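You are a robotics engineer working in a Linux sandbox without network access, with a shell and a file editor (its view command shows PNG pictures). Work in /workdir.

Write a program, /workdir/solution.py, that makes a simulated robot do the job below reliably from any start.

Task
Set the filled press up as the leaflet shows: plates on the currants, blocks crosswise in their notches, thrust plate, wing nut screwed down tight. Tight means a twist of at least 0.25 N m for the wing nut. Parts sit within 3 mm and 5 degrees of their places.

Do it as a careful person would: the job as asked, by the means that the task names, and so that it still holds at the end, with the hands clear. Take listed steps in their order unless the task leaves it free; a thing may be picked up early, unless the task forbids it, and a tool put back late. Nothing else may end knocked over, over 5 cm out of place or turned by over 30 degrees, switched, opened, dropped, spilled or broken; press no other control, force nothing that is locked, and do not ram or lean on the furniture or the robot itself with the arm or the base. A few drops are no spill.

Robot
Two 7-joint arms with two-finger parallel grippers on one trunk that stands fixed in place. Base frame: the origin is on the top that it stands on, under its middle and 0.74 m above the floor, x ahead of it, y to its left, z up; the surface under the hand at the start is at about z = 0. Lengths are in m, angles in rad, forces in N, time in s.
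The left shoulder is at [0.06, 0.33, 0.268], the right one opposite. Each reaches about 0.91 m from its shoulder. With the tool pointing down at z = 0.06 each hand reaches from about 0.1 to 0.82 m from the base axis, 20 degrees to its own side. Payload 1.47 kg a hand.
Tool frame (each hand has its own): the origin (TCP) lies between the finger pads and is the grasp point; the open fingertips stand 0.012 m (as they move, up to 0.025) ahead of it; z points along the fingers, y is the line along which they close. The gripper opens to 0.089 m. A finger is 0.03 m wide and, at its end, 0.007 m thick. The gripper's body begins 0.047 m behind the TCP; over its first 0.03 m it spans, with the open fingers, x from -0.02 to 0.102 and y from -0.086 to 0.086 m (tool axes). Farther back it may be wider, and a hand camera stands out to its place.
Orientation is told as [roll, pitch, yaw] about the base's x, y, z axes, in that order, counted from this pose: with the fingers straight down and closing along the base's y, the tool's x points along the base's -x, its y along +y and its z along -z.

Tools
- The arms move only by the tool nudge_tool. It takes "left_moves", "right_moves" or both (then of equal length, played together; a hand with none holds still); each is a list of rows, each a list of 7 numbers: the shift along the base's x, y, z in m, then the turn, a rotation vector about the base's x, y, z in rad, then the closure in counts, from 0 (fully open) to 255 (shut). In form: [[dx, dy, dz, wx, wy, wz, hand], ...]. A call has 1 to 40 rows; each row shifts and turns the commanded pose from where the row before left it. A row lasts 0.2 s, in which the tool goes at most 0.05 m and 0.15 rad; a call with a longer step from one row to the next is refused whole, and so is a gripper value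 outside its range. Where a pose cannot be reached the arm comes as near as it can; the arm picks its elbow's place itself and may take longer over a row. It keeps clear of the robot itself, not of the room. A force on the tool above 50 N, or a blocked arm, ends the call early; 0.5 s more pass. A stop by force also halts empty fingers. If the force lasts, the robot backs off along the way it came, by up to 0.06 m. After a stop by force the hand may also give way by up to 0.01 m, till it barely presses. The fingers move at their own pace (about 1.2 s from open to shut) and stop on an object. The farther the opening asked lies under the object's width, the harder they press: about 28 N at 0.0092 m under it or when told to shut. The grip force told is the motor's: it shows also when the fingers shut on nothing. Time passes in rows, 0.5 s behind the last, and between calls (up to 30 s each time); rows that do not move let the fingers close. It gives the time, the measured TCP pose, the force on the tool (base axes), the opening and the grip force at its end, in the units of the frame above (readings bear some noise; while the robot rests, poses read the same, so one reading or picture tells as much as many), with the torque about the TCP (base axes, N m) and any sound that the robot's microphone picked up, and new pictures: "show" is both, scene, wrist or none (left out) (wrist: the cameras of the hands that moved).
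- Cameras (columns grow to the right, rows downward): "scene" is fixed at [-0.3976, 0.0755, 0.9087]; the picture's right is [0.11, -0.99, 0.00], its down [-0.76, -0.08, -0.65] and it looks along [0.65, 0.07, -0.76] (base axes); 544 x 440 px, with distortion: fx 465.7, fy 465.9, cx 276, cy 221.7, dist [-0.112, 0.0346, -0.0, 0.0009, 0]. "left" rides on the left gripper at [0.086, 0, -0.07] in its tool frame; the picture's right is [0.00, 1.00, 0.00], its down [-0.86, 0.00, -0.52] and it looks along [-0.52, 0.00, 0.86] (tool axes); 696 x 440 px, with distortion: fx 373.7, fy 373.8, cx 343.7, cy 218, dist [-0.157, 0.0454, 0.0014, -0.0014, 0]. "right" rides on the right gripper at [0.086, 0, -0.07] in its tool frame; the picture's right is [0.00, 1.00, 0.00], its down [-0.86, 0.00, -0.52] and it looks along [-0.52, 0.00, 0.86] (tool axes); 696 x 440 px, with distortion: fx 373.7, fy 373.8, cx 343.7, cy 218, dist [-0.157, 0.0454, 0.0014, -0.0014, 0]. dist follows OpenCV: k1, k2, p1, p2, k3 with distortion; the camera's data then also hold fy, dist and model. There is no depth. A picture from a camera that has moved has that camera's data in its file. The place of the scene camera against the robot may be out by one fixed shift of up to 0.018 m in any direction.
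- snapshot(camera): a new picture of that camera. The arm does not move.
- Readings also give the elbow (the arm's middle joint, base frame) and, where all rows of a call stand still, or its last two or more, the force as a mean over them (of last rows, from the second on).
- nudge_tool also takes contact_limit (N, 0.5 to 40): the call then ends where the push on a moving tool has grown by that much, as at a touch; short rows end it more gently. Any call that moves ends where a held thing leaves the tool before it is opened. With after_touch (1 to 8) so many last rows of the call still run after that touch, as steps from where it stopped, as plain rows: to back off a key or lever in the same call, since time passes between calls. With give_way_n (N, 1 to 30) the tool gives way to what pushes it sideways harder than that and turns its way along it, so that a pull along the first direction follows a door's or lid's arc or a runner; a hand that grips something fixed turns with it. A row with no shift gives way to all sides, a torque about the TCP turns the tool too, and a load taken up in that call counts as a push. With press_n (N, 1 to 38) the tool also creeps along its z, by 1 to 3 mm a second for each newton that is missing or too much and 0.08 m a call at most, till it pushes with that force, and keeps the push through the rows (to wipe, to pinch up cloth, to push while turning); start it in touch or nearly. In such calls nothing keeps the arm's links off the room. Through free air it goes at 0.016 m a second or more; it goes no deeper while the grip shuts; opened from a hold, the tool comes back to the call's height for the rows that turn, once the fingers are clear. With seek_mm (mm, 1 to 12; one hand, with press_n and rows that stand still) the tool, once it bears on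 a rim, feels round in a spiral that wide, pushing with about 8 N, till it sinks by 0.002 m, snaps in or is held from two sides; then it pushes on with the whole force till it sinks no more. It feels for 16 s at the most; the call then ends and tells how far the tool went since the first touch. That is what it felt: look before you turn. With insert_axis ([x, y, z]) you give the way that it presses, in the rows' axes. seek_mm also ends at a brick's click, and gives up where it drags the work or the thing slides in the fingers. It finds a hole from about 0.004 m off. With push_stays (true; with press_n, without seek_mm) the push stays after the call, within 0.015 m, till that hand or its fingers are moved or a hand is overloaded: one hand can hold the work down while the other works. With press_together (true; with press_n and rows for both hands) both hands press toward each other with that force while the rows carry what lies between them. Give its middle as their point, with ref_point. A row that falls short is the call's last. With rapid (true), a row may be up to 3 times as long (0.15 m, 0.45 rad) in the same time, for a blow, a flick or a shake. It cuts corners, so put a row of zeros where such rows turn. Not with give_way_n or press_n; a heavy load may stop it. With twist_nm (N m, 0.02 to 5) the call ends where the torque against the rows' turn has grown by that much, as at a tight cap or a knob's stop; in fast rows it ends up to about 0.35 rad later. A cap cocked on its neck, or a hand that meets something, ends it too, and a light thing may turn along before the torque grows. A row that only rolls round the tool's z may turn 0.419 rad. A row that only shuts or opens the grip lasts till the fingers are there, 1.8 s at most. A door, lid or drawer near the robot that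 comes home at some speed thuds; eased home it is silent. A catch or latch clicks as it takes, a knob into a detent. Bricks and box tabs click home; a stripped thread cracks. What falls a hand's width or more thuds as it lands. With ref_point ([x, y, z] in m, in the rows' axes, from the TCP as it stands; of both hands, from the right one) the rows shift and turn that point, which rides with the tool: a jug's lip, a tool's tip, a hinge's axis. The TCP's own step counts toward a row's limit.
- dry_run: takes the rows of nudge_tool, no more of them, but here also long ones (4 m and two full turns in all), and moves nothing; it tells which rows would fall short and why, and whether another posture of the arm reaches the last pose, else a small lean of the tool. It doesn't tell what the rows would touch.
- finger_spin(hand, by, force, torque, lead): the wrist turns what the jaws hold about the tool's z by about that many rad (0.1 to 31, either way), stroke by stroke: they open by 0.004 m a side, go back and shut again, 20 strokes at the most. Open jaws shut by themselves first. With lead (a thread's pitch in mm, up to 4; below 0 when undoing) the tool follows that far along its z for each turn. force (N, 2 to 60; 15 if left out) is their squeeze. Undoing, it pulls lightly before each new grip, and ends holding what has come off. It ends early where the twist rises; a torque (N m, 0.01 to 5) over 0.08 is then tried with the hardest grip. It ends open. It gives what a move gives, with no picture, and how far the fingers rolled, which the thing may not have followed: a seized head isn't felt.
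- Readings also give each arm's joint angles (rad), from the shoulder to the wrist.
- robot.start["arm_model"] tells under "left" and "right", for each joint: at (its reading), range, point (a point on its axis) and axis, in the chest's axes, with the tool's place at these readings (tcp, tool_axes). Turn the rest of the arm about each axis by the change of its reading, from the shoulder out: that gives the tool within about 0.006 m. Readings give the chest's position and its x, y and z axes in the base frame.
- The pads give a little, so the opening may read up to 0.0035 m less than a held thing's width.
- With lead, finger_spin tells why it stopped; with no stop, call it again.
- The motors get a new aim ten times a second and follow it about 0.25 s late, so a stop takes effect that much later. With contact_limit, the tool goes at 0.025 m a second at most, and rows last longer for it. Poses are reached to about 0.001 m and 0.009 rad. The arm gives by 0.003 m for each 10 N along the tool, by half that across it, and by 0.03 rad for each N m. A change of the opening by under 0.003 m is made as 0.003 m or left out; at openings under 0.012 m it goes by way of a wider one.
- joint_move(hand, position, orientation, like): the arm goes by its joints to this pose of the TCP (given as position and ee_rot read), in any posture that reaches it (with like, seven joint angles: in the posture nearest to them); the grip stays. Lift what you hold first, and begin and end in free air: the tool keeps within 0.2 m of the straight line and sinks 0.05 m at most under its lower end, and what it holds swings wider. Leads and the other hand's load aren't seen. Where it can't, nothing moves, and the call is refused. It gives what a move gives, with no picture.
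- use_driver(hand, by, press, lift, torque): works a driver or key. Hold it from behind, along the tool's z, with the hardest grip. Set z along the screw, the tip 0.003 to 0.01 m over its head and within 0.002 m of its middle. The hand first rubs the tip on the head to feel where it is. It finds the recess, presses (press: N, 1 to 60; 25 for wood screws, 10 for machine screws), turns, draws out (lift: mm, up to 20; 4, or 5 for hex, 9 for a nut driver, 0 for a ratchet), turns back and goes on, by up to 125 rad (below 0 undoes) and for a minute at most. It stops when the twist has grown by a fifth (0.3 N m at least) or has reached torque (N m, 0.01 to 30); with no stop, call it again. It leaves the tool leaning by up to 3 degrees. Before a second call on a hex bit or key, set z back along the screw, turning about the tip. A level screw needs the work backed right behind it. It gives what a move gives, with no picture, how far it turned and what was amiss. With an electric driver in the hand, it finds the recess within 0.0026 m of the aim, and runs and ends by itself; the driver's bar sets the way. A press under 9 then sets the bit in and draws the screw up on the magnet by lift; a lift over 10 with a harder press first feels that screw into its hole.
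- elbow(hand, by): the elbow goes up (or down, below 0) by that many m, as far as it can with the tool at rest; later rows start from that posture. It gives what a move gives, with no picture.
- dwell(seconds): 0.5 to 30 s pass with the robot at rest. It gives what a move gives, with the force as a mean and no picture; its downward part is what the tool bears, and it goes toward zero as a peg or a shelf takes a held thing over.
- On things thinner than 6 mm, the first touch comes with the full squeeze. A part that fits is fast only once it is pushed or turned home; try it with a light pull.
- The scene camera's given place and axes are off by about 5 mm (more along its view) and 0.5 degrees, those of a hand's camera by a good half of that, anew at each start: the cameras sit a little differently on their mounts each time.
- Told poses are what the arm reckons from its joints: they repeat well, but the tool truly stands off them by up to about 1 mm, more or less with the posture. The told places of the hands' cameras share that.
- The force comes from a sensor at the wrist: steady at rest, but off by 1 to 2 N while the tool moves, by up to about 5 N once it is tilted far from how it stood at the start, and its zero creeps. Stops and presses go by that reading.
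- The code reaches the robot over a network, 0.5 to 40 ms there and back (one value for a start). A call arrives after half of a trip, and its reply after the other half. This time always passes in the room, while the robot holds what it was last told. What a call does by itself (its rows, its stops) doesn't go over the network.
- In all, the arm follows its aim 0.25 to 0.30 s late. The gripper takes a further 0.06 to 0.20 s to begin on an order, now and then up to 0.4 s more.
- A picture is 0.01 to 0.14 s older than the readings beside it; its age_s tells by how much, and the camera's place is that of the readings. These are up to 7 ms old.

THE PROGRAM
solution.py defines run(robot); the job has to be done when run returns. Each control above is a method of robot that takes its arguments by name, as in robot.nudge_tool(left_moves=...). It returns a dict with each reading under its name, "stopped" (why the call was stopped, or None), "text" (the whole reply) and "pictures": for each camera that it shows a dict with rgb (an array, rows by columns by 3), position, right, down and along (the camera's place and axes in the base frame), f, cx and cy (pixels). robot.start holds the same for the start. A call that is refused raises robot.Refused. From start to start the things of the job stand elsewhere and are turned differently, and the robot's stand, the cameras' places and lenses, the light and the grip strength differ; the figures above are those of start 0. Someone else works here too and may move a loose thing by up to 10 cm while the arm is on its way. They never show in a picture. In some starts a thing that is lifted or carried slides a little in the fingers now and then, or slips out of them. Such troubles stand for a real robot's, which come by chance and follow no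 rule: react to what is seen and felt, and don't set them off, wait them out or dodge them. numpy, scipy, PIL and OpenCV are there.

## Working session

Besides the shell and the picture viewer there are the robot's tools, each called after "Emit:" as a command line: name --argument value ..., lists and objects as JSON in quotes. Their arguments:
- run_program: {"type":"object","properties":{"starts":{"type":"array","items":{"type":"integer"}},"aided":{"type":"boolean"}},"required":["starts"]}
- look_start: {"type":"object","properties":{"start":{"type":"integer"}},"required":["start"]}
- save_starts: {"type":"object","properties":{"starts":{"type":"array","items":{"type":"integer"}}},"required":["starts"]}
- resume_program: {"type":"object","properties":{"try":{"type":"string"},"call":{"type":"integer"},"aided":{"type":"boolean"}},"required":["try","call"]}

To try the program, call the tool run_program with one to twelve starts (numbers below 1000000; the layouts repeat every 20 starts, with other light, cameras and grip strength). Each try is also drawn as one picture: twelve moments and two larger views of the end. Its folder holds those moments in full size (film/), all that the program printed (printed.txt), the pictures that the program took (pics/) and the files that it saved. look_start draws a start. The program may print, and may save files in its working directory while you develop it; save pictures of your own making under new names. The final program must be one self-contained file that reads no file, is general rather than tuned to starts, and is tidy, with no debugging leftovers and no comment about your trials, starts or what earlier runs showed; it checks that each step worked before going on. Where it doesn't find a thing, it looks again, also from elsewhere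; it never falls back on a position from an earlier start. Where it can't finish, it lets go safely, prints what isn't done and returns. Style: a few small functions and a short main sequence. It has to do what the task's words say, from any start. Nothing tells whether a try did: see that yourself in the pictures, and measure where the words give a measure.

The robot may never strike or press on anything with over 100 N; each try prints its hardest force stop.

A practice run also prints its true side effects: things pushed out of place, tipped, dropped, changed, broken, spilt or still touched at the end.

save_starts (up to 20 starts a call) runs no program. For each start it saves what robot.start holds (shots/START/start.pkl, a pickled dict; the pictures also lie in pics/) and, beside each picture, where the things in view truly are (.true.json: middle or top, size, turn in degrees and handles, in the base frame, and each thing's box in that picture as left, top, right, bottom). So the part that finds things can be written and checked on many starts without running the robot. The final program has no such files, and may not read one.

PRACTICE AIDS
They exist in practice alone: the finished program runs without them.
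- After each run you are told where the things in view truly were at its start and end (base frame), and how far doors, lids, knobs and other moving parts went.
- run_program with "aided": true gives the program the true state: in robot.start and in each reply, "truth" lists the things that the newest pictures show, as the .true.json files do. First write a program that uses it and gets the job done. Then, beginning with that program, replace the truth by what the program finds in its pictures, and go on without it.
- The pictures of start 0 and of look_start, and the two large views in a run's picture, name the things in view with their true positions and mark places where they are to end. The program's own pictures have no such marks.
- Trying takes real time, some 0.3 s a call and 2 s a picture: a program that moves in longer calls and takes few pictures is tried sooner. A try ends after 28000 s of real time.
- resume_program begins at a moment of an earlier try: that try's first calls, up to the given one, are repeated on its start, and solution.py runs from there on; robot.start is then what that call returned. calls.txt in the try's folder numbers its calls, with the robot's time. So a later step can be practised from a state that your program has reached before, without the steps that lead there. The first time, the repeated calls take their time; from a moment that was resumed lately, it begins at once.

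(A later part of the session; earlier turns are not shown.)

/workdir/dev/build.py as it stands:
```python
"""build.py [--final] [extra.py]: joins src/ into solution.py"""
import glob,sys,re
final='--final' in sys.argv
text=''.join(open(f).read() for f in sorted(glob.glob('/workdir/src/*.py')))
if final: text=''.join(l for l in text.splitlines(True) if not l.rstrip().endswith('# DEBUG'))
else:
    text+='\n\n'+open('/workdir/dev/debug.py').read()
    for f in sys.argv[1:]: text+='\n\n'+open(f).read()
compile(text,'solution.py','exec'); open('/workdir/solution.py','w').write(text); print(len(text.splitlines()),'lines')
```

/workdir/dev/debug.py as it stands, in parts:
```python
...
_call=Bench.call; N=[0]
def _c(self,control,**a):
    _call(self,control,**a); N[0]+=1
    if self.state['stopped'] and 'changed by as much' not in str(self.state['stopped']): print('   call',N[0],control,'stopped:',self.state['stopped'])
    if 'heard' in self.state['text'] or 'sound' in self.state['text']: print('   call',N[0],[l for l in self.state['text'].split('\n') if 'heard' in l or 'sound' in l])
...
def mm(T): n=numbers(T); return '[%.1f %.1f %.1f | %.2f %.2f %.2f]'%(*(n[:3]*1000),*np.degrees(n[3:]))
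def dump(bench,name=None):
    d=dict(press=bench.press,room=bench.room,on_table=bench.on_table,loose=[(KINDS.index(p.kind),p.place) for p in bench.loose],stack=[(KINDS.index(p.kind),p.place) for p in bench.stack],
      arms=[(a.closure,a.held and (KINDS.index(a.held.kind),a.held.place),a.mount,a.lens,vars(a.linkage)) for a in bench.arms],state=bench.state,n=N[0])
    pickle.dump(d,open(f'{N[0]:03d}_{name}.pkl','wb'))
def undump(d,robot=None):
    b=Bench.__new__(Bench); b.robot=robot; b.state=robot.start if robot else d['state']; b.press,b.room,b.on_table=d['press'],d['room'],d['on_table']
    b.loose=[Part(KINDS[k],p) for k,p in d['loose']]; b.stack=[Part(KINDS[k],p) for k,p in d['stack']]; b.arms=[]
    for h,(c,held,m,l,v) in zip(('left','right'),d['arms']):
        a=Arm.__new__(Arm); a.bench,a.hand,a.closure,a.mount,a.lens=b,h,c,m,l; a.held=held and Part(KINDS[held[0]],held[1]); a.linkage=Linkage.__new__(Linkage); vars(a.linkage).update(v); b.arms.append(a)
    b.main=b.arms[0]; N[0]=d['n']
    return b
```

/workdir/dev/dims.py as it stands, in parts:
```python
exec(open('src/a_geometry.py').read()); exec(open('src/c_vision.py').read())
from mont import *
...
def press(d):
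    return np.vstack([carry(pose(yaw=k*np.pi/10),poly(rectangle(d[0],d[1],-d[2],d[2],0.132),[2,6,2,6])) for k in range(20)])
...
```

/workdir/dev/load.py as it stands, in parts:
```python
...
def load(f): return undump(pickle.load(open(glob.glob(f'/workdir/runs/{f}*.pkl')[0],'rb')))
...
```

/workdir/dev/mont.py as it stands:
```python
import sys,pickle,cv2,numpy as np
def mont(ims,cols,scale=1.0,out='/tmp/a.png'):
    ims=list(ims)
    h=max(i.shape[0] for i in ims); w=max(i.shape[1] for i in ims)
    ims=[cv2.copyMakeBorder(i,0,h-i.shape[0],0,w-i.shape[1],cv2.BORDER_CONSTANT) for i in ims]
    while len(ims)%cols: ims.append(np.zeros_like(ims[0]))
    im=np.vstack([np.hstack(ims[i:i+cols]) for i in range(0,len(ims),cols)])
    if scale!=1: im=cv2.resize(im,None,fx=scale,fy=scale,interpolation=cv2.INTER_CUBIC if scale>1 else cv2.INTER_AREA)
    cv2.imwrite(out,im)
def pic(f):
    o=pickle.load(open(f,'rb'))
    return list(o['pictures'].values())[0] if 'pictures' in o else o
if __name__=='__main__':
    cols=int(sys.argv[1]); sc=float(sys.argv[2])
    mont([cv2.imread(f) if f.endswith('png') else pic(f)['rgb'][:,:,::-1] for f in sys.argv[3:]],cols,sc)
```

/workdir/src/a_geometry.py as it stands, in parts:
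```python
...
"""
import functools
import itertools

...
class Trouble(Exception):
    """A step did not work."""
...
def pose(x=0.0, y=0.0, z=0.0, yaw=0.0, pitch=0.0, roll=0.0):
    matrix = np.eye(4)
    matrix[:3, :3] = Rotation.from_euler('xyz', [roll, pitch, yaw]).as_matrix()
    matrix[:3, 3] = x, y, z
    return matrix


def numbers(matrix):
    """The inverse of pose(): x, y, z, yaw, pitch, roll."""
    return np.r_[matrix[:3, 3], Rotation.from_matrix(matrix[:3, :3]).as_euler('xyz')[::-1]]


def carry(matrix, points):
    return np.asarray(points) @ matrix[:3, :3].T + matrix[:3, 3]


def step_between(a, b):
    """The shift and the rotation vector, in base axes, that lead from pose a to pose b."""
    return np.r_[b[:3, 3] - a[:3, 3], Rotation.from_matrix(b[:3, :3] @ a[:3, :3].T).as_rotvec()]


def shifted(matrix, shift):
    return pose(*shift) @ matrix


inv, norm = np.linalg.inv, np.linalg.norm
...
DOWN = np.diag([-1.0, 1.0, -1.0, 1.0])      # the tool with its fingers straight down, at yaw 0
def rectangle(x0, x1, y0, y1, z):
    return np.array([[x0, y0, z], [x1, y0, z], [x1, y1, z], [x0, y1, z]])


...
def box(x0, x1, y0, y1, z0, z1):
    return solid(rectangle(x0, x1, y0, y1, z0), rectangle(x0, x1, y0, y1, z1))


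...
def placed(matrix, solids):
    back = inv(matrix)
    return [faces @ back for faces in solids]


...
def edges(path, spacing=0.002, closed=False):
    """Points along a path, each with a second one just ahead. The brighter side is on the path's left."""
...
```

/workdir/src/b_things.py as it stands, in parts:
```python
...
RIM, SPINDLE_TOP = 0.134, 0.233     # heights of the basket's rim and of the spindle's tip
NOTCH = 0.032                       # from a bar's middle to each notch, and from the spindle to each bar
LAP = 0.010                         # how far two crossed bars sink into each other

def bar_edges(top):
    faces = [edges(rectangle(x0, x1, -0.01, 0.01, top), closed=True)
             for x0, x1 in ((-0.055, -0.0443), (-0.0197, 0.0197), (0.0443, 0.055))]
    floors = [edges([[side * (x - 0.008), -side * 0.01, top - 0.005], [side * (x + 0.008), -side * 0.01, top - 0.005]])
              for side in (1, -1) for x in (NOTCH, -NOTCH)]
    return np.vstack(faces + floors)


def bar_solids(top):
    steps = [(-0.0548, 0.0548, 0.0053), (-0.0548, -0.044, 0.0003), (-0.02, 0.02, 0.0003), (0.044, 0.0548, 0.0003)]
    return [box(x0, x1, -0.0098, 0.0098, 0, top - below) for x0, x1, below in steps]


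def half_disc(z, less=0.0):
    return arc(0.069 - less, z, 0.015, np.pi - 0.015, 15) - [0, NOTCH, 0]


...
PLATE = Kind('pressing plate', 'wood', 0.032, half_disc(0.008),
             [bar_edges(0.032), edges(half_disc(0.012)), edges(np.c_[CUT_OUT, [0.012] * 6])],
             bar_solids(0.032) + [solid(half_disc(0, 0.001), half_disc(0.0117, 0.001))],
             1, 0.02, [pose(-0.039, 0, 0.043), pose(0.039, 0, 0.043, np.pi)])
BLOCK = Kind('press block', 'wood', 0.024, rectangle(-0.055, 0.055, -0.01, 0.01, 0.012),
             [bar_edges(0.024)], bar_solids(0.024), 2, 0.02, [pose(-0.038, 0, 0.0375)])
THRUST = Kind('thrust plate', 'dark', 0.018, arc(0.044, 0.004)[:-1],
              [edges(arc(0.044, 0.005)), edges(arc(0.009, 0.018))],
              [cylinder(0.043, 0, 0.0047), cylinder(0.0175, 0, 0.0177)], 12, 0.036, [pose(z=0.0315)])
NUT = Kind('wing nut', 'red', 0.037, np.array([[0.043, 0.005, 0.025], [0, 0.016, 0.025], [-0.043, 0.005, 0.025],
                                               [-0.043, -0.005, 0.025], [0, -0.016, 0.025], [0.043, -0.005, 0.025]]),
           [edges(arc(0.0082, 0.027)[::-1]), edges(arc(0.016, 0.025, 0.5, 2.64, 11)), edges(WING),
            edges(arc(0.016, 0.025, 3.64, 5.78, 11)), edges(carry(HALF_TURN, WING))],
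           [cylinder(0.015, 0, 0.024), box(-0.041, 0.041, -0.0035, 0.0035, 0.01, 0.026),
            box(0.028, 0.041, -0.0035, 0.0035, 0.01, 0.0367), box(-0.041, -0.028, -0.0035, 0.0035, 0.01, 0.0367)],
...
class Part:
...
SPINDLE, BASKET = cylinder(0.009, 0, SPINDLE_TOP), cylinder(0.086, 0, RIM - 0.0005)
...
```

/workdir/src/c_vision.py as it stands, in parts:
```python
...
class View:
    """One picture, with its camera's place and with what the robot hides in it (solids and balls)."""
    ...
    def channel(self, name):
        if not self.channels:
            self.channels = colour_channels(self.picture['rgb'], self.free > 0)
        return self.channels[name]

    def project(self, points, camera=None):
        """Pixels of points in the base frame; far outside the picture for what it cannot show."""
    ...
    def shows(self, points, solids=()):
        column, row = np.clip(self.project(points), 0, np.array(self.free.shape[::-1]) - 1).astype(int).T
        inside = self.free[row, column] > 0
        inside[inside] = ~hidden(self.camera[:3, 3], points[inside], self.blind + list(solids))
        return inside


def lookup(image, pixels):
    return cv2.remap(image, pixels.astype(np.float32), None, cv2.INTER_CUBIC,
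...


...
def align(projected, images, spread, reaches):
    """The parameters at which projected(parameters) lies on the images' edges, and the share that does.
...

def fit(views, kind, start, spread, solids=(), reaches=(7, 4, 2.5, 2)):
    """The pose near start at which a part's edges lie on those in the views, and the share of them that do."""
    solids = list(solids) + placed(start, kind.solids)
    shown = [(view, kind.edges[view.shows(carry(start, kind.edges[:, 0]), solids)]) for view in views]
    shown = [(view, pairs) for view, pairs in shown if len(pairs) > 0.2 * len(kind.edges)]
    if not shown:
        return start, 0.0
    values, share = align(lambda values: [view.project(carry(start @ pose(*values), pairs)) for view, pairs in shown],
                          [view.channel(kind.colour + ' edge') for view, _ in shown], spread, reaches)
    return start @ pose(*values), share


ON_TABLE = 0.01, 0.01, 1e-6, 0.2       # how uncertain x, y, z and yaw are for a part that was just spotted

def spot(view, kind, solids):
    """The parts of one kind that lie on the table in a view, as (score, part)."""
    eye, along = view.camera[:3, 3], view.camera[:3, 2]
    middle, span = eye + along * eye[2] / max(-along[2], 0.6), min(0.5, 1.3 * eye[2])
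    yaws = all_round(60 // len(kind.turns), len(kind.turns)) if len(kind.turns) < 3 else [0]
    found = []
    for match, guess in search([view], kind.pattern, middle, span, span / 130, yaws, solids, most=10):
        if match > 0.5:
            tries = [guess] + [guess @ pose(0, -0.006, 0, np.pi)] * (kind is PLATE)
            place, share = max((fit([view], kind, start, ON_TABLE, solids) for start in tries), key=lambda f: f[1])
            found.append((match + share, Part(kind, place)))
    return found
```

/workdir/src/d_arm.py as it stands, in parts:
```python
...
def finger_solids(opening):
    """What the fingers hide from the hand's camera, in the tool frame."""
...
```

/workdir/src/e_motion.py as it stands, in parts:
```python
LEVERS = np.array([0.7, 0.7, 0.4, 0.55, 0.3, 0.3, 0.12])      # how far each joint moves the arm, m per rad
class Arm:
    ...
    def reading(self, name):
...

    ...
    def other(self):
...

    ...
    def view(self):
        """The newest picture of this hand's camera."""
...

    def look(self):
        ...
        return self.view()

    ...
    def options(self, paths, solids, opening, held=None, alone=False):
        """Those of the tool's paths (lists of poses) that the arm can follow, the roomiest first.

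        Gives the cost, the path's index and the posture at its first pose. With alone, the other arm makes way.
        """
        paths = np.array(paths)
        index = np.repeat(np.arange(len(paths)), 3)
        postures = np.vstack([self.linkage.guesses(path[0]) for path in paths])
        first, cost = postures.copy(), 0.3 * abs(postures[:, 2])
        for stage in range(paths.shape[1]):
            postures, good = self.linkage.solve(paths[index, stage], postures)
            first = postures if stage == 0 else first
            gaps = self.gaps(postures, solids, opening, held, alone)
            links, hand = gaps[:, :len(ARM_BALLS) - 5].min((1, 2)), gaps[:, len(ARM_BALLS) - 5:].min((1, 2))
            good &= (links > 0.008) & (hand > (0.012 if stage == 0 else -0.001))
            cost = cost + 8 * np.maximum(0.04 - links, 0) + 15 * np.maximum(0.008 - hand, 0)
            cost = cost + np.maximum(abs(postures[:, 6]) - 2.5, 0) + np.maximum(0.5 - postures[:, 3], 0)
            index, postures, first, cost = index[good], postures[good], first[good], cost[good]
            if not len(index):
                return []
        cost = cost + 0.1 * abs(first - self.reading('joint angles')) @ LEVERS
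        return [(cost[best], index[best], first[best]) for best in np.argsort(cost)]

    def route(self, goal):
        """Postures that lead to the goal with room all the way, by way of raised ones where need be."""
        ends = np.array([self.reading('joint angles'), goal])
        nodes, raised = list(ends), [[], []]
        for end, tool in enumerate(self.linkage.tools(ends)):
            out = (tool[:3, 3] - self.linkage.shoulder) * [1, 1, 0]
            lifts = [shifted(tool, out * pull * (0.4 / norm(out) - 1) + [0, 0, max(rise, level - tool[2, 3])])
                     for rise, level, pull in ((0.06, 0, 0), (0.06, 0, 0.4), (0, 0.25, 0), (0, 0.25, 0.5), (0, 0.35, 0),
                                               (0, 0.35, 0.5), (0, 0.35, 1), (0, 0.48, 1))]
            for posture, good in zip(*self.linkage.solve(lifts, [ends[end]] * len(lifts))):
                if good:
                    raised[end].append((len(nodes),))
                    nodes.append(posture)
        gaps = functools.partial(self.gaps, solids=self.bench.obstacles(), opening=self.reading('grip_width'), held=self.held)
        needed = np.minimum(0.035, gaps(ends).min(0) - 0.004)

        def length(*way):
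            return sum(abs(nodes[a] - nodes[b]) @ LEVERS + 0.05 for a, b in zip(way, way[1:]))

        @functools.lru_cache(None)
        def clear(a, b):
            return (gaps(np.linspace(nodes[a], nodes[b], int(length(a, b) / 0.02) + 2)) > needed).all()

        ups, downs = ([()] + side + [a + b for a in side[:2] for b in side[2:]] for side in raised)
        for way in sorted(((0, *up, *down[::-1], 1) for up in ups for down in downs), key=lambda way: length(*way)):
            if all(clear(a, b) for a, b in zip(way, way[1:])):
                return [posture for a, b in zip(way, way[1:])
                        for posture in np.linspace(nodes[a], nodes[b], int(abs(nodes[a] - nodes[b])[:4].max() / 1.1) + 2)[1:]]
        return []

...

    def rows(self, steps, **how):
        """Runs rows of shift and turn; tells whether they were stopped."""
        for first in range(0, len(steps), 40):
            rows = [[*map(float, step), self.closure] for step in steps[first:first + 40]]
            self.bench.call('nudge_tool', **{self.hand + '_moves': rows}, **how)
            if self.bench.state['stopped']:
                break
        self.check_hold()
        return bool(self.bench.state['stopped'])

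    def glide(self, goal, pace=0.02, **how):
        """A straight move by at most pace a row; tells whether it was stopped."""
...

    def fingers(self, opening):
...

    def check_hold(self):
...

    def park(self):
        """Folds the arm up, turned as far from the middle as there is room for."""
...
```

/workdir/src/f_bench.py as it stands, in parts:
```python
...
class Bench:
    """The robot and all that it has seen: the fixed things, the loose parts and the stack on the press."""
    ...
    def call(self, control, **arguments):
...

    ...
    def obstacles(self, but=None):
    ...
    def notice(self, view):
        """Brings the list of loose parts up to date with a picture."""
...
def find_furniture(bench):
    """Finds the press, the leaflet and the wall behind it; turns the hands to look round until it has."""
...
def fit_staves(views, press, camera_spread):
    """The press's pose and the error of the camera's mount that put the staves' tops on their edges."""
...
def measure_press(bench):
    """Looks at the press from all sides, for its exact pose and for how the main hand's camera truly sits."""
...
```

View /tmp/a.png

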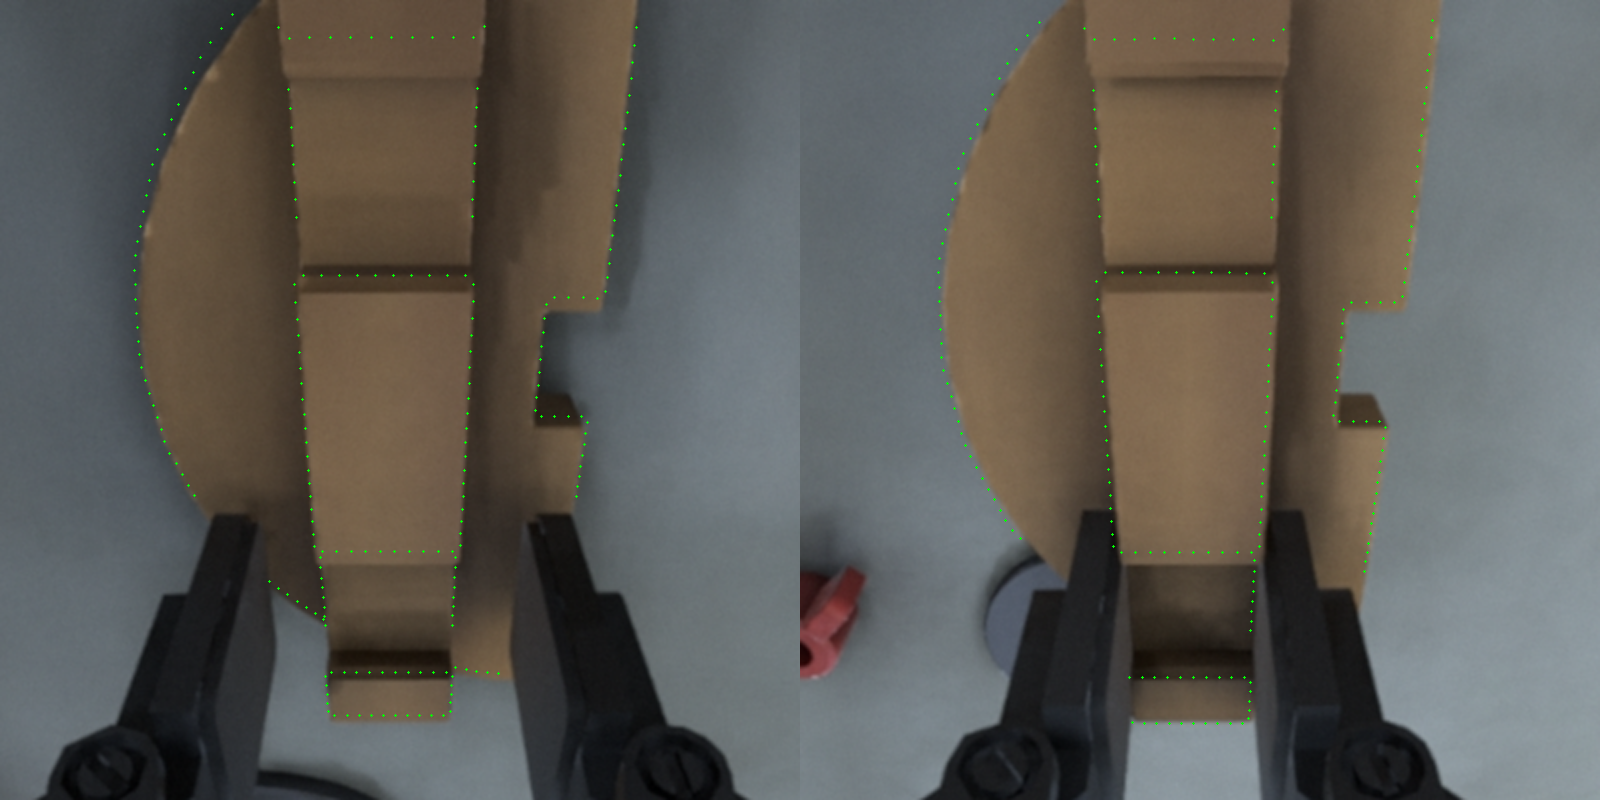

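```bash
cd /workdir && python3 - <<'E'
import re
s=open('src/b_things.py').read()
old=s[s.index("def bar_edges"):s.index("def half_disc")]
new='''def bar_edges(top):
    """The edges of a bar's upper side: round its faces, along its notches and under their chamfers."""
    lines = [edges(rectangle(x0, x1, -0.01, 0.01, top), closed=True)
             for x0, x1 in ((-0.055, -0.0443), (-0.0197, 0.0197), (0.0443, 0.055))]
    for side, x in itertools.product((1, -1), (NOTCH, -NOTCH)):
        lines.append(edges([[side * (x + end), -side * 0.01, top - 0.005] for end in (-0.008, 0.008)]))
        lines.append(edges([[side * (x + 0.0108), side * y, top - 0.0015] for y in (0.01, -0.01)]))
    return np.vstack(lines)


def bar_solids(top):
    steps = [(-0.0548, 0.0548, 0.0053), (-0.0548, -0.044, 0.0003), (-0.02, 0.02, 0.0003), (0.044, 0.0548, 0.0003)]
    return [box(x0, x1, -0.0098, 0.0098, 0, top - below) for x0, x1, below in steps]


'''
s=s.replace(old,new); open('src/b_things.py','w').write(s)
E
cat > /tmp/t2.py <<'E'
exec(open('/workdir/dev/load.py').read())
REV=[0.0]
def nearest_edges(image, pairs, reach):
    ahead = pairs[:, 1] - pairs[:, 0]
    normal = np.c_[-ahead[:, 1], ahead[:, 0]] / (norm(ahead, axis=1, keepdims=True) + 1e-12)
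    ways = np.arange(-reach - 1, reach + 1.01, 0.5)
    profile = lookup(image, pairs[:, :1] + ways[:, None] * normal[:, None])
    fall, ways = profile[:, :-2] - profile[:, 2:], ways[1:-1]
    fall=np.maximum(fall,-REV[0]*fall)
    before, peak, after = fall[:, :-2], fall[:, 1:-1], fall[:, 2:]
    peak = np.where((peak >= before) & (peak > after), np.maximum(peak, 0), 0)
    best = np.arange(len(peak)), (np.sqrt(peak) * (1.3 - (ways[1:-1] / reach) ** 2)).argmax(1)
    bend = np.maximum(2 * peak[best] - before[best] - after[best], 1e-6)
    way = ways[1:-1][best[1]] + np.clip(0.25 * (after[best] - before[best]) / bend, -0.25, 0.25)
    return normal, way, peak[best]
def settle(views,kind,start,spread,hops,solids=()):
    best=fit(views,kind,start,spread,solids)
    while True:
        better=max((fit(views,kind,best[0]@hop,spread,solids,(4,2.5,2)) for hop in hops),key=lambda f:f[1])
        if better[1]<best[1]+0.01: return best
        best=better
ALONG=[pose(s*x) for x in (0.002,0.005,0.009) for s in (1,-1)]
SL=ALONG[:4]+[pose(z=s*0.002) for s in (1,-1)]+[pose(pitch=s*p) for p in (0.03,0.07) for s in (1,-1)]
for r in ('010_start11','011_start13','011_start2','011_start31'):
  ref={}
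  for f in sorted(glob.glob(f'runs/{r}/*.pkl'))[1:22 if '010' not in r else 40]:
    if 'hover' not in f and 'grip' not in f and 'held' not in f: continue
    if '011' in r and int(f.split('/')[-1][:3])>81: continue
    b=undump(pickle.load(open(f,'rb'))); a=b.main; v=a.view(); out=f[5:]
    for rev in (0,0.5):
        REV[0]=rev
        if 'held' in f:
            tool=v.told@inv(a.lens); st=tool@ref.get(rev,a.held.place)
            pl,s=settle([v],a.held.kind,st,(0.003,0.001,0.001,0.01,0.02,0.003),SL); out+='  %s %.2f'%(mm(inv(st)@pl),s)
        else:
            p=min(b.loose,key=lambda p:norm(p.place[:2,3]-a.tool()[:2,3]))
            pl,s=settle([v],p.kind,p.place,ON_TABLE,ALONG); n=numbers(pl); out+='  %.1f %.1f %.2f s %.2f'%(n[0]*1e3,n[1]*1e3,np.degrees(n[3]),s)
            ref[rev]=inv(a.tool())@pl
    print(out)
E
python3 /tmp/t2.py
```

```text
010_start11/025_hover.pkl  324.8 342.1 -99.28 s 0.90  324.8 342.1 -99.28 s 0.93
010_start11/028_grip.pkl  324.5 341.6 -99.31 s 0.72  324.5 341.5 -99.31 s 0.73
010_start11/032_held.pkl  [1.3 0.5 -0.3 | -0.04 -0.43 -0.01] 0.69  [0.6 0.5 -0.0 | -0.18 -0.25 -0.02] 0.73
010_start11/036_held.pkl  [0.7 0.5 0.0 | -0.06 -0.44 0.00] 0.68  [0.9 0.5 -0.1 | -0.09 -0.31 0.00] 0.82
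010_start11/039_held.pkl  [0.8 0.5 -0.1 | -0.07 -0.32 -0.01] 0.70  [0.7 0.5 -0.1 | -0.11 -0.16 -0.01] 0.87
010_start11/042_held.pkl  [-0.1 0.5 0.4 | -0.37 -0.11 0.01] 0.80  [-0.2 0.5 0.4 | -0.40 0.00 0.02] 0.88
010_start11/050_hover.pkl  562.6 291.2 -114.00 s 0.91  562.6 291.2 -114.00 s 0.90
010_start11/053_grip.pkl  562.2 291.3 -113.93 s 0.81  562.2 291.3 -113.93 s 0.83
010_start11/057_held.pkl  [1.6 0.3 -0.7 | -0.19 -0.60 0.00] 0.62  [1.3 0.3 -0.8 | -0.24 -0.33 0.01] 0.71
010_start11/061_held.pkl  [0.6 0.3 -0.1 | -0.47 -0.52 0.00] 0.53  [0.8 0.3 -0.4 | -0.38 -0.36 0.01] 0.59
010_start11/064_held.pkl  [-0.7 0.4 -0.1 | -0.69 0.59 0.02] 0.61  [-0.5 0.4 -0.2 | -0.65 0.66 0.03] 0.66
010_start11/067_held.pkl  [-0.1 0.4 0.5 | -0.64 -0.60 0.02] 0.72  [-0.1 0.3 0.5 | -0.64 -0.58 0.03] 0.73
010_start11/075_hover.pkl  295.6 -87.3 92.84 s 0.93  295.6 -87.3 92.84 s 0.93
010_start11/078_grip.pkl  295.5 -87.2 92.86 s 0.82  295.5 -87.2 92.88 s 0.82
010_start11/084_hover.pkl  316.4 -215.7 139.18 s 0.88  316.4 -215.7 139.18 s 0.88
010_start11/087_grip.pkl  316.2 -215.9 139.20 s 0.71  316.2 -215.9 139.20 s 0.72
010_start11/091_held.pkl  [0.1 0.1 -0.5 | 0.20 0.17 -0.00] 0.71  [0.1 0.1 -0.5 | 0.21 0.17 -0.00] 0.71
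010_start11/094_held.pkl  [1.7 -0.6 1.0 | -0.52 -2.01 -0.02] 0.58  [1.8 -0.6 0.9 | -0.47 -2.00 -0.01] 0.58
010_start11/097_held.pkl  [1.8 -0.4 1.0 | -0.33 -2.12 -0.01] 0.56  [0.9 0.2 -4.0 | 0.30 2.71 0.01] 0.85
010_start11/100_held.pkl  [1.3 0.1 2.4 | 0.19 -4.03 -0.01] 0.72  [1.4 0.1 2.4 | 0.20 -4.05 -0.01] 0.72
010_start11/109_hover.pkl  181.6 -15.5 39.71 s 0.89  181.6 -15.5 39.72 s 0.90
010_start11/112_grip.pkl  181.6 -15.5 39.59 s 0.83  181.6 -15.5 39.60 s 0.82
010_start11/116_held.pkl  [-0.8 -0.0 0.2 | 0.25 -0.30 -0.00] 0.75  [-0.6 -0.0 0.1 | 0.23 -0.07 -0.00] 0.75
010_start11/119_held.pkl  [-0.6 0.1 -0.1 | 0.18 0.14 0.00] 0.54  [-0.2 0.1 -0.4 | 0.16 0.14 0.00] 0.69
010_start11/122_held.pkl  [-0.6 -0.0 -0.0 | 0.32 0.03 -0.00] 0.59  [-1.8 -0.1 -0.0 | 0.29 1.30 0.00] 0.63
010_start11/125_held.pkl  [-0.5 -0.1 -0.3 | 0.28 0.21 -0.00] 0.71  [-0.4 -0.1 -0.4 | 0.26 0.24 -0.00] 0.78
011_start13/025_hover.pkl  464.4 470.1 -168.15 s 0.92  464.3 470.1 -168.17 s 0.88
011_start13/028_grip.pkl  464.7 470.0 -168.10 s 0.72  464.7 470.0 -168.10 s 0.73
011_start13/032_held.pkl  [-0.3 -0.8 -0.7 | -0.37 -0.34 0.06] 0.74  [-0.3 -0.8 -0.7 | -0.37 -0.32 0.07] 0.77
011_start13/036_held.pkl  [-0.4 -0.8 -0.6 | -0.31 -0.23 0.07] 0.85  [-0.4 -0.7 -0.6 | -0.28 -0.23 0.07] 0.86
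011_start13/039_held.pkl  [-0.4 -0.8 -0.6 | -0.27 -0.26 0.05] 0.85  [-0.4 -0.8 -0.6 | -0.26 -0.25 0.05] 0.86
011_start13/042_held.pkl  [-0.5 -0.8 -0.4 | -0.22 -0.10 0.08] 0.73  [-0.5 -0.8 -0.4 | -0.21 -0.08 0.07] 0.76
011_start13/050_hover.pkl  554.8 356.3 -121.79 s 0.92  554.8 356.3 -121.78 s 0.89
011_start13/053_grip.pkl  554.6 355.7 -121.77 s 0.72  554.6 355.7 -121.79 s 0.71
011_start13/057_held.pkl  [-0.4 0.0 -0.4 | 0.08 0.41 0.01] 0.83  [-0.4 0.0 -0.4 | 0.09 0.41 -0.00] 0.81
011_start13/061_held.pkl  [-0.3 0.1 -0.3 | 0.06 0.20 0.01] 0.73  [-0.3 0.1 -0.3 | 0.07 0.22 0.00] 0.73
011_start13/064_held.pkl  [-0.4 0.0 -0.4 | 0.04 0.29 -0.04] 0.73  [-0.3 0.0 -0.3 | 0.06 0.18 -0.03] 0.74
011_start13/067_held.pkl  [-0.4 0.1 -0.6 | 0.03 0.39 0.07] 0.73  [-0.4 0.1 -0.6 | 0.05 0.39 0.07] 0.74
011_start13/076_hover.pkl  334.9 387.1 19.82 s 0.81  334.9 387.1 19.81 s 0.81
011_start13/079_grip.pkl  335.0 387.0 19.81 s 0.79  335.0 387.0 19.82 s 0.80
011_start2/026_hover.pkl  433.4 385.0 134.74 s 0.94  433.4 385.0 134.74 s 0.94
011_start2/029_grip.pkl  433.7 384.7 134.60 s 0.74  433.7 384.7 134.60 s 0.75
011_start2/033_held.pkl  [1.6 -1.9 -0.4 | 0.05 -0.24 0.16] 0.86  [1.6 -1.9 -0.3 | 0.02 -0.21 0.25] 0.86
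011_start2/037_held.pkl  [1.6 -1.9 -0.4 | 0.07 -0.08 0.21] 0.79  [1.6 -1.9 -0.4 | 0.09 -0.12 0.19] 0.84
011_start2/040_held.pkl  [1.4 -1.9 -0.3 | 0.05 0.08 0.33] 0.79  [1.5 -1.9 -0.3 | 0.06 0.08 0.34] 0.83
011_start2/043_held.pkl  [1.5 -1.9 -0.3 | 0.06 -0.06 0.22] 0.78  [1.4 -1.9 -0.2 | 0.03 0.14 0.31] 0.82
011_start2/052_hover.pkl  542.7 449.0 -14.56 s 0.87  542.7 449.0 -14.56 s 0.87
011_start2/055_grip.pkl  542.9 448.6 -14.37 s 0.61  542.9 448.6 -14.39 s 0.65
011_start2/059_held.pkl  [-1.4 0.9 -0.2 | -0.49 0.28 0.45] 0.70  [-1.3 0.9 -0.2 | -0.46 0.06 0.46] 0.75
011_start2/063_held.pkl  [-1.3 1.0 -0.3 | -0.58 0.17 0.72] 0.81  [-1.3 1.0 -0.3 | -0.55 0.17 0.76] 0.85
011_start2/066_held.pkl  [-1.3 1.0 -0.3 | -0.56 0.07 0.74] 0.82  [-1.3 0.9 -0.4 | -0.53 0.03 0.49] 0.81
011_start2/069_held.pkl  [-1.3 0.9 -0.4 | -0.60 0.25 0.57] 0.80  [-1.3 1.0 -0.3 | -0.55 0.07 0.75] 0.83
011_start2/077_hover.pkl  274.6 352.8 64.09 s 0.86  274.6 352.8 64.09 s 0.87
011_start2/080_grip.pkl  274.9 352.3 63.99 s 0.89  274.9 352.3 63.99 s 0.84
011_start31/025_hover.pkl  562.7 291.3 -113.65 s 0.95  562.7 291.3 -113.65 s 0.95
011_start31/028_grip.pkl  562.7 291.9 -113.72 s 0.66  562.7 291.9 -113.73 s 0.67
011_start31/032_held.pkl  [0.1 -0.3 -0.7 | 0.54 -0.68 0.15] 0.77  [0.0 -0.2 -0.7 | 0.55 -0.58 0.23] 0.80
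```

```bash
cd /workdir && cat runs/011_start13/pics/011_left.json; ls runs/011_start13/pics/*left.json | xargs -n1 basename | tr '\n' ' '; python3 - <<'E'
import pickle
d=pickle.load(open('/workdir/runs/011_start13/021_survey.pkl','rb')); p=d['state']['pictures']['left']; print({k:(v if k!='rgb' else v.shape) for k,v in p.items()}); print(d['state']['text'])
E
```

```text
000_left.json 002_left.json 007_left.json 014_left.json 017_left.json 019_left.json 022_left.json 024_left.json 027_left.json 033_left.json 037_left.json 041_left.json 047_left.json 050_left.json 055_left.json 059_left.json 065_left.json 068_left.json 073_left.json 078_left.json 082_left.json 086_left.json 090_left.json 096_left.json 100_left.json 104_left.json 108_left.json 112_left.json 116_left.json 120_left.json 124_left.json 128_left.json 131_left.json 136_left.json 139_left.json {'position': array([0.3623, 0.284 , 0.3595]), 'right': array([0.7455, 0.6665, 0.0016]), 'down': array([ 0.5707, -0.6395,  0.5151]), 'along': array([ 0.3443, -0.3831, -0.8572]), 'f': 373.7, 'cx': 343.7, 'cy': 218.0, 'fy': 373.8, 'dist': array([-0.157 ,  0.0454,  0.0014, -0.0014,  0.    ]), 'model': 'radial', 'age_s': 0.035, 'rgb': (440, 696, 3)}
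clock: 36.6
left_position: [0.4204, 0.22, 0.2899]
left_ee_rot: [0.0, 0.001, -0.841]
left_wrist_force: [-0.2, 0.4, 0.2]
left_mean force: [-0.15, 0.34, 0.21]
left_torque: [-0.05, -0.04, 0.01]
left_grip_width: 0.0887
left_grasp_force: 0.1
left_joint angles: [0.298, -0.344, -0.002, 2.206, -0.002, 1.279, 2.599]
left_elbow: [0.013, 0.345, 0.562]
right_position: [0.32, -0.3301, 0.5]
right_ee_rot: [0.0, 0.0, -3.14]
right_wrist_force: [0.0, 0.0, 0.0]
right_mean force: [-0.01, 0.01, -0.03]
right_torque: [-0.01, -0.01, 0.01]
right_grip_width: 0.0887
right_grasp_force: 0.1
right_joint angles: [0.002, -0.536, -0.002, 1.723, 0.0, 1.955, -0.002]
right_elbow: [-0.0441, -0.3298, 0.547]
left joints allow a turn about the tool's z of: [6.283, -0.524]
chest position: [0.0001, 0.0001, 0.2681]
chest axes: [[1.0, 0.0, 0.0], [0.0, 1.0, 0.0], [0.0, 0.0, 1.0]]cat: runs/011_start13/pics/011_left.json: No such file or directory
```

```bash
cd /workdir && cat runs/011_start13/pics/014_left.json | head -c 700; python3 - <<'E'
s=open('/workdir/src/c_vision.py').read()
s=s.replace('''    fall, ways = profile[:, :-2] - profile[:, 2:], ways[1:-1]
''','''    fall, ways = profile[:, :-2] - profile[:, 2:], ways[1:-1]
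    fall = np.maximum(fall, -0.5 * fall)        # a shadow may swap an edge's bright and dark sides
''')
open('/workdir/src/c_vision.py','w').write(s)
E
cat >> dev/load.py <<'E'
def picview(f,mount=np.eye(4),**k):
    p=json.load(open(f+'.json')); p={a:(np.array(b) if isinstance(b,list) else b) for a,b in p.items()}; p['rgb']=cv2.imread(f+'.png')[:,:,::-1].copy()
    return View(p,mount,**k)
E
cat > /tmp/t3.py <<'E'
exec(open('/workdir/dev/load.py').read())
for r in ('011_start13','011_start2','011_start31'):
    b=load(r+'/02?_survey'); fs=sorted(glob.glob(f'runs/{r}/pics/*left.json'))[3:9]
    V=[picview(f[:-5]) for f in fs]
    for v in V: v.blind=placed(v.told@inv(b.main.lens),finger_solids(0.089))
    print(mm(b.press),mm(b.main.mount))
    for more in (-0.07,0,0.07):
        s,p,m=fit_staves(V,b.press@pose(0.002,-0.002,0,more),0.005); print('  ',round(s,2),mm(p),mm(m))
E
python3 /tmp/t3.py
```

```text
{"position": [0.3357, 0.1997, 0.4599], "right": [-0.2413, 0.9705, -0.001], "down": [0.8313, 0.2072, 0.5159], "along": [0.5008, 0.1236, -0.8567], "f": 373.7, "cx": 343.7, "cy": 218.0, "fy": 373.8, "dist": [-0.157, 0.0454, 0.0014, -0.0014, 0], "model": "radial", "age_s": 0.03}[417.0 220.6 0.0 | -135.06 0.00 0.00] [1.0 1.3 1.0 | 0.08 0.24 -0.04]
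   0.92 [417.0 220.6 0.0 | -135.14 0.00 0.00] [1.1 1.3 1.0 | 0.15 0.19 -0.04]
   0.92 [417.0 220.6 0.0 | -135.10 0.00 0.00] [1.0 1.3 1.0 | 0.12 0.21 -0.04]
   0.92 [417.0 220.6 0.0 | -135.05 0.00 0.00] [1.0 1.3 1.0 | 0.08 0.23 -0.04]
[417.8 219.6 0.0 | -135.37 0.00 0.00] [-1.0 -3.7 -1.3 | -0.17 -0.26 -0.30]
   0.93 [417.8 219.6 0.0 | -135.41 0.00 0.00] [-0.9 -3.7 -1.3 | -0.13 -0.28 -0.29]
   0.94 [417.8 219.6 0.0 | -135.37 0.00 0.00] [-1.0 -3.7 -1.3 | -0.16 -0.26 -0.30]
   0.93 [417.8 219.6 0.0 | -135.33 0.00 0.00] [-1.0 -3.7 -1.3 | -0.20 -0.24 -0.29]
[346.1 148.7 0.0 | -134.93 0.00 0.00] [-0.4 -1.8 4.5 | 0.16 0.17 -0.19]
   0.93 [346.1 148.7 0.0 | -134.92 0.00 0.00] [-0.4 -1.8 4.5 | 0.15 0.17 -0.19]
   0.93 [346.1 148.7 0.0 | -134.89 0.00 0.00] [-0.5 -1.8 4.5 | 0.12 0.19 -0.19]
   0.93 [346.1 148.7 0.0 | -134.85 0.00 0.00] [-0.6 -1.8 4.5 | 0.09 0.21 -0.19]
```

```bash
cd /workdir && python3 - <<'E'
s=open('src/c_vision.py').read()
old=s[s.index("def fit(views"):s.index("def spot(")]
new='''def refine(views, kind, start, spread, solids, reaches):
    solids = list(solids) + placed(start, kind.solids)
    shown = [(view, kind.edges[view.shows(carry(start, kind.edges[:, 0]), solids)]) for view in views]
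    shown = [(view, pairs) for view, pairs in shown if len(pairs) > 0.2 * len(kind.edges)]
    if not shown:
        return start, 0.0
    values, share = align(lambda values: [view.project(carry(start @ pose(*values), pairs)) for view, pairs in shown],
                          [view.channel(kind.colour + ' edge') for view, _ in shown], spread, reaches)
    return start @ pose(*values), share


# How uncertain a part's pose is, and the hops that get a fit off a neighbouring edge.
ALONG = [pose(sign * x) for x in (0.002, 0.005, 0.009) for sign in (1, -1)]
SLIDES = ALONG[:4] + [pose(z=z) for z in (-0.005, -0.002, 0.002)] + [pose(pitch=a) for a in (-0.08, -0.03, 0.03, 0.08)]
ON_TABLE = (0.01, 0.01, 1e-6, 0.2), ALONG
IN_HAND = (0.003, 0.001, 0.002, 0.01, 0.03, 0.003), SLIDES
ANYHOW = (0.003, 0.003, 0.003, 0.04, 0.04, 0.04), SLIDES


def fit(views, kind, start, freedom, solids=()):
    """The pose near start at which a part's edges lie on those in the views, and the share of them that do."""
    spread, hops = freedom
    place, share = refine(views, kind, start, spread, solids, (7, 4, 2.5, 2))
    while 0.1 < share < 0.85:
        better = max((refine(views, kind, place @ hop, spread, solids, (5, 3, 2)) for hop in hops), key=lambda f: f[1])
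        if better[1] < share + 0.04:
            break
        place, share = better
    return place, share


'''
s=s.replace(old,new); open('src/c_vision.py','w').write(s)

s=open('src/e_motion.py').read()
s=s.replace('''        first, cost = postures.copy(), 0.3 * abs(postures[:, 2])
''','''        now = self.reading('joint angles')
        first, cost = postures.copy(), abs(postures[:, 2] - now[2]) if self.held else 0.3 * abs(postures[:, 2])
''').replace('''0.1 * abs(first - self.reading('joint angles')) @ LEVERS''','''0.1 * abs(first - now) @ LEVERS''')
old=s[s.index("                return [posture for a, b in zip(way"):s.index("    def rows(self")]
new='''                return [nodes[node] for node in way]
        return []

    def swing(self, posture):
        x, y, z, yaw, pitch, roll = numbers(self.linkage.tools(posture[None])[0] @ DOWN).tolist()
        self.bench.call('joint_move', hand=self.hand, position=[x, y, z], orientation=[roll, pitch, yaw], like=posture.tolist())
        self.check_hold()
        return bool(self.bench.state['stopped'])

    def follow(self, route):
        """Goes along a route, gently if it carries something; tells whether it was stopped."""
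        def cut(size):
            return [posture for a, b in zip(route, route[1:]) for posture in np.linspace(a, b, int(size(abs(b - a))) + 2)[1:]]

        if not self.held:
            return any(map(self.swing, cut(lambda turns: turns[:4].max() / 1.1)))
        if abs(route[-1][2] - route[0][2]) > 0.2:
            return any(map(self.swing, cut(lambda turns: turns @ LEVERS / 0.1)))
        tools = [self.tool(), *self.linkage.tools(np.array(cut(lambda turns: max(turns @ LEVERS / 0.04, turns.sum() / 0.13))))]
        return self.rows([step_between(a, b) for a, b in zip(tools, tools[1:])])

    def travel(self, options):
        """Goes to the first of the options that a route leads to, and gives its index."""
        for _, index, goal in options[:12]:
            route = self.route(goal)
            with contextlib.suppress(self.bench.robot.Refused):
                if route and self.follow(route):
                    raise Trouble(f'the {self.hand} arm was stopped on its way')
                if route:
                    print('    travel', len(route), 'off', (self.reading('joint angles') - goal).round(2)) if self.held else 0  # DEBUG
                    return index
        raise Trouble(f'the {self.hand} arm finds no clear way')

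'''
s=s.replace(old,new); open('src/e_motion.py','w').write(s)
s=open('src/a_geometry.py').read()
s=s.replace("import functools\n","import contextlib\nimport functools\n"); open('src/a_geometry.py','w').write(s)

s=open('dev/debug.py').read()
s=s.replace('''    _call(self,control,**a); N[0]+=1
''','''    try: _call(self,control,**a)
    except self.robot.Refused as e: print('   REFUSED',control,str(e)[:200]); N[0]+=1; raise
    N[0]+=1
''')
open('dev/debug.py','w').write(s)
E
cat > src/g_task.py <<'E'


# ---------------------------------------------------------------- taking parts

SPARE = 0.02        # how much wider than a part the fingers are when they go over it


def approach(place, hold):
    """The tool's way to a grip: where it sees the whole part from, where it slows down, and the grip itself."""
    grip = place @ hold
    return [grip @ pose(inv(hold)[0, 3], 0, -0.09), grip @ pose(z=-0.035), grip]


def grasp(bench, arm, part, holds):
    """Takes the part with one of the holds (tool poses in its frame) and lifts it."""
    kind, opening = part.kind, part.kind.width + SPARE
    arm.fingers(opening)
    options = arm.options([approach(part.place, hold) for hold in holds], bench.obstacles(part), opening)
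    hold = holds[arm.travel(options)]
    bench.notice(arm.look())
    dump(bench, 'hover')  # DEBUG
    near = [other for other in bench.loose if other.kind is kind and norm((other.place - part.place)[:3, 3]) < 0.025]
    if not near:
        bench.loose = [other for other in bench.loose if other is not part]
        raise Trouble(f'the {kind.name} is no longer where it was')
    place = min((near[0].place @ turn for turn in kind.turns), key=lambda place: norm(step_between(place, part.place)))
    if len(kind.turns) > 2:
        place = shifted(part.place, (place - part.place)[:3, 3])
    print('  seen', mm(place), 'was off by', mm(inv(part.place) @ place))  # DEBUG
    hover, low, grip = approach(place, hold)
    if norm(step_between(place, part.place)[3:]) > 0.25 or not arm.options([[hover, low, grip]], bench.obstacles(near[0]), opening):
        raise Trouble(f'the {kind.name} lies otherwise than it seemed')
    arm.glide(low)
    blocked = arm.glide(grip, 0.005, contact_limit=5)
    place, share = fit([arm.look()], kind, place, ON_TABLE)
    off = step_between(place @ hold, arm.tool())
    print('  at grip', blocked, '%.2f' % share, off[:3] * 1000)  # DEBUG
    dump(bench, 'grip')  # DEBUG
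    if blocked or share < 0.45 or norm(off[:3]) > 0.005:
        arm.glide(hover)
        raise Trouble(f'the {kind.name} is not between the fingers')
    arm.fingers(0)
    bench.loose.remove(near[0])
    arm.held = Part(kind, inv(arm.tool()) @ place)
    print('  width', arm.reading('grip_width'), arm.reading('grasp_force'), mm(DOWN @ arm.held.place))  # DEBUG
    arm.glide(low, 0.01)
    measure_held(arm)


def measure_held(arm):
    """Sees how the part sits in the fingers now."""
    view = arm.look()
    tool = view.told @ inv(arm.lens)
    place, share = fit([view], arm.held.kind, tool @ arm.held.place, IN_HAND)
    arm.held.place = inv(tool) @ place
    print('  held', mm(DOWN @ arm.held.place), 'share %.2f' % share, 'F', arm.reading('wrist_force'))  # DEBUG
    dump(arm.bench, 'held')  # DEBUG
    return view


def release(arm):
    kind, arm.held = arm.held.kind, None
    arm.fingers(kind.width + 0.012)
    arm.glide(arm.tool() @ pose(z=-0.03), 0.01)
    arm.glide(arm.tool() @ pose(z=-0.07))


# ---------------------------------------------------------------- building the stack

def holds_of(kind):
    return [turn @ hold for turn in kind.turns for hold in kind.holds]


def carry_to(bench, slots):
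    """Brings the held part over one of the slots, above the spindle; gives that slot."""
    arm = bench.main
    slots = [slot @ turn for slot in slots for turn in arm.held.kind.turns]
    tools = [slot @ inv(arm.held.place) for slot in slots]
    paths = [[shifted(tool, [0, 0, SPINDLE_TOP + 0.025 - slot[2, 3]]), tool] for slot, tool in zip(slots, tools)]
    return slots[arm.travel(arm.options(paths, bench.room, arm.held.kind.width, arm.held))]


def set_down(bench, slots, above, aside=0.0):
    arm = bench.main
    slot = carry_to(bench, slots)
    measure_held(arm)
    goal = lambda y, z: slot @ pose(0, y, z) @ inv(arm.held.place)
    arm.glide(goal(aside, above), 0.01)
    view = measure_held(arm)
    share, press, _ = fit_staves([view], bench.press, 1e-6)
    print('  staves %.2f' % share, mm(inv(bench.press) @ press))  # DEBUG
    arm.glide(goal(0, above), 0.004, contact_limit=4)
    touched = arm.glide(goal(0, -0.008), 0.001, contact_limit=3)
    print('  down', touched, mm(inv(slot) @ arm.tool() @ arm.held.place), arm.reading('wrist_force'), arm.reading('torque'))  # DEBUG
    measure_held(arm)
    part = Part(arm.held.kind, arm.tool() @ arm.held.place)
    release(arm)
    part.place, share = fit([arm.look()], part.kind, part.place, ANYHOW, placed(bench.press, [SPINDLE]))
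    print('  lies', mm(inv(slot) @ part.place), 'share %.2f' % share, mm(part.place))  # DEBUG
    bench.stack.append(part)
    dump(bench, 'placed')  # DEBUG
    return slot


def take(bench, kind):
    arm = bench.main
    for attempt in range(4):
        choices = [(options[0][0], part) for part in bench.loose if part.kind is kind for options in [
            arm.options([approach(part.place, hold) for hold in holds_of(kind)], bench.obstacles(part), kind.width + SPARE)] if options]
        try:
            return grasp(bench, arm, min(choices, key=lambda choice: choice[0])[1], holds_of(kind))
        except Trouble as trouble:
            print(trouble)
            if 'slipped' in str(trouble): raise
    raise Trouble('gave up')


def build(bench):
    level = 0.124
    for turn in (0, np.pi):
        print('PLATE', N)
        take(bench, PLATE)
        set_down(bench, [bench.press @ pose(z=level, yaw=turn) @ pose(y=NOTCH)], 0.02, 0.012)
    level = np.mean([part.place[2, 3] for part in bench.stack]) + PLATE.height - LAP
    for layer in (1, 2, 3):
        for turn in (0, np.pi):
            print('BLOCK', N)
            take(bench, BLOCK)
            set_down(bench, [bench.press @ pose(z=level, yaw=turn + layer * np.pi / 2) @ pose(y=NOTCH)], 0.018)
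        level += BLOCK.height - LAP
    print('THRUST', N)
    take(bench, THRUST)
    level += LAP
    set_down(bench, [bench.press @ pose(z=level)], SPINDLE_TOP + 0.008 - level)
    print('NUT', N)
    take(bench, NUT)
    dump(bench, 'nut')


def run(robot):
    bench = Bench(robot)
    views = find_furniture(bench)
    bench.main.other().park()
    for view in views + measure_press(bench):
        bench.notice(view)
    print(sorted(part.kind.name[-5:] for part in bench.loose))  # DEBUG
    dump(bench, 'survey')  # DEBUG
    try:
        build(bench)
    except Trouble as trouble:
        print('TROUBLE', trouble, N, mm(bench.main.tool() @ DOWN))
        bench.main.look()
        dump(bench, 'trouble')
E
python3 dev/build.py
```

```text
936 lines
```

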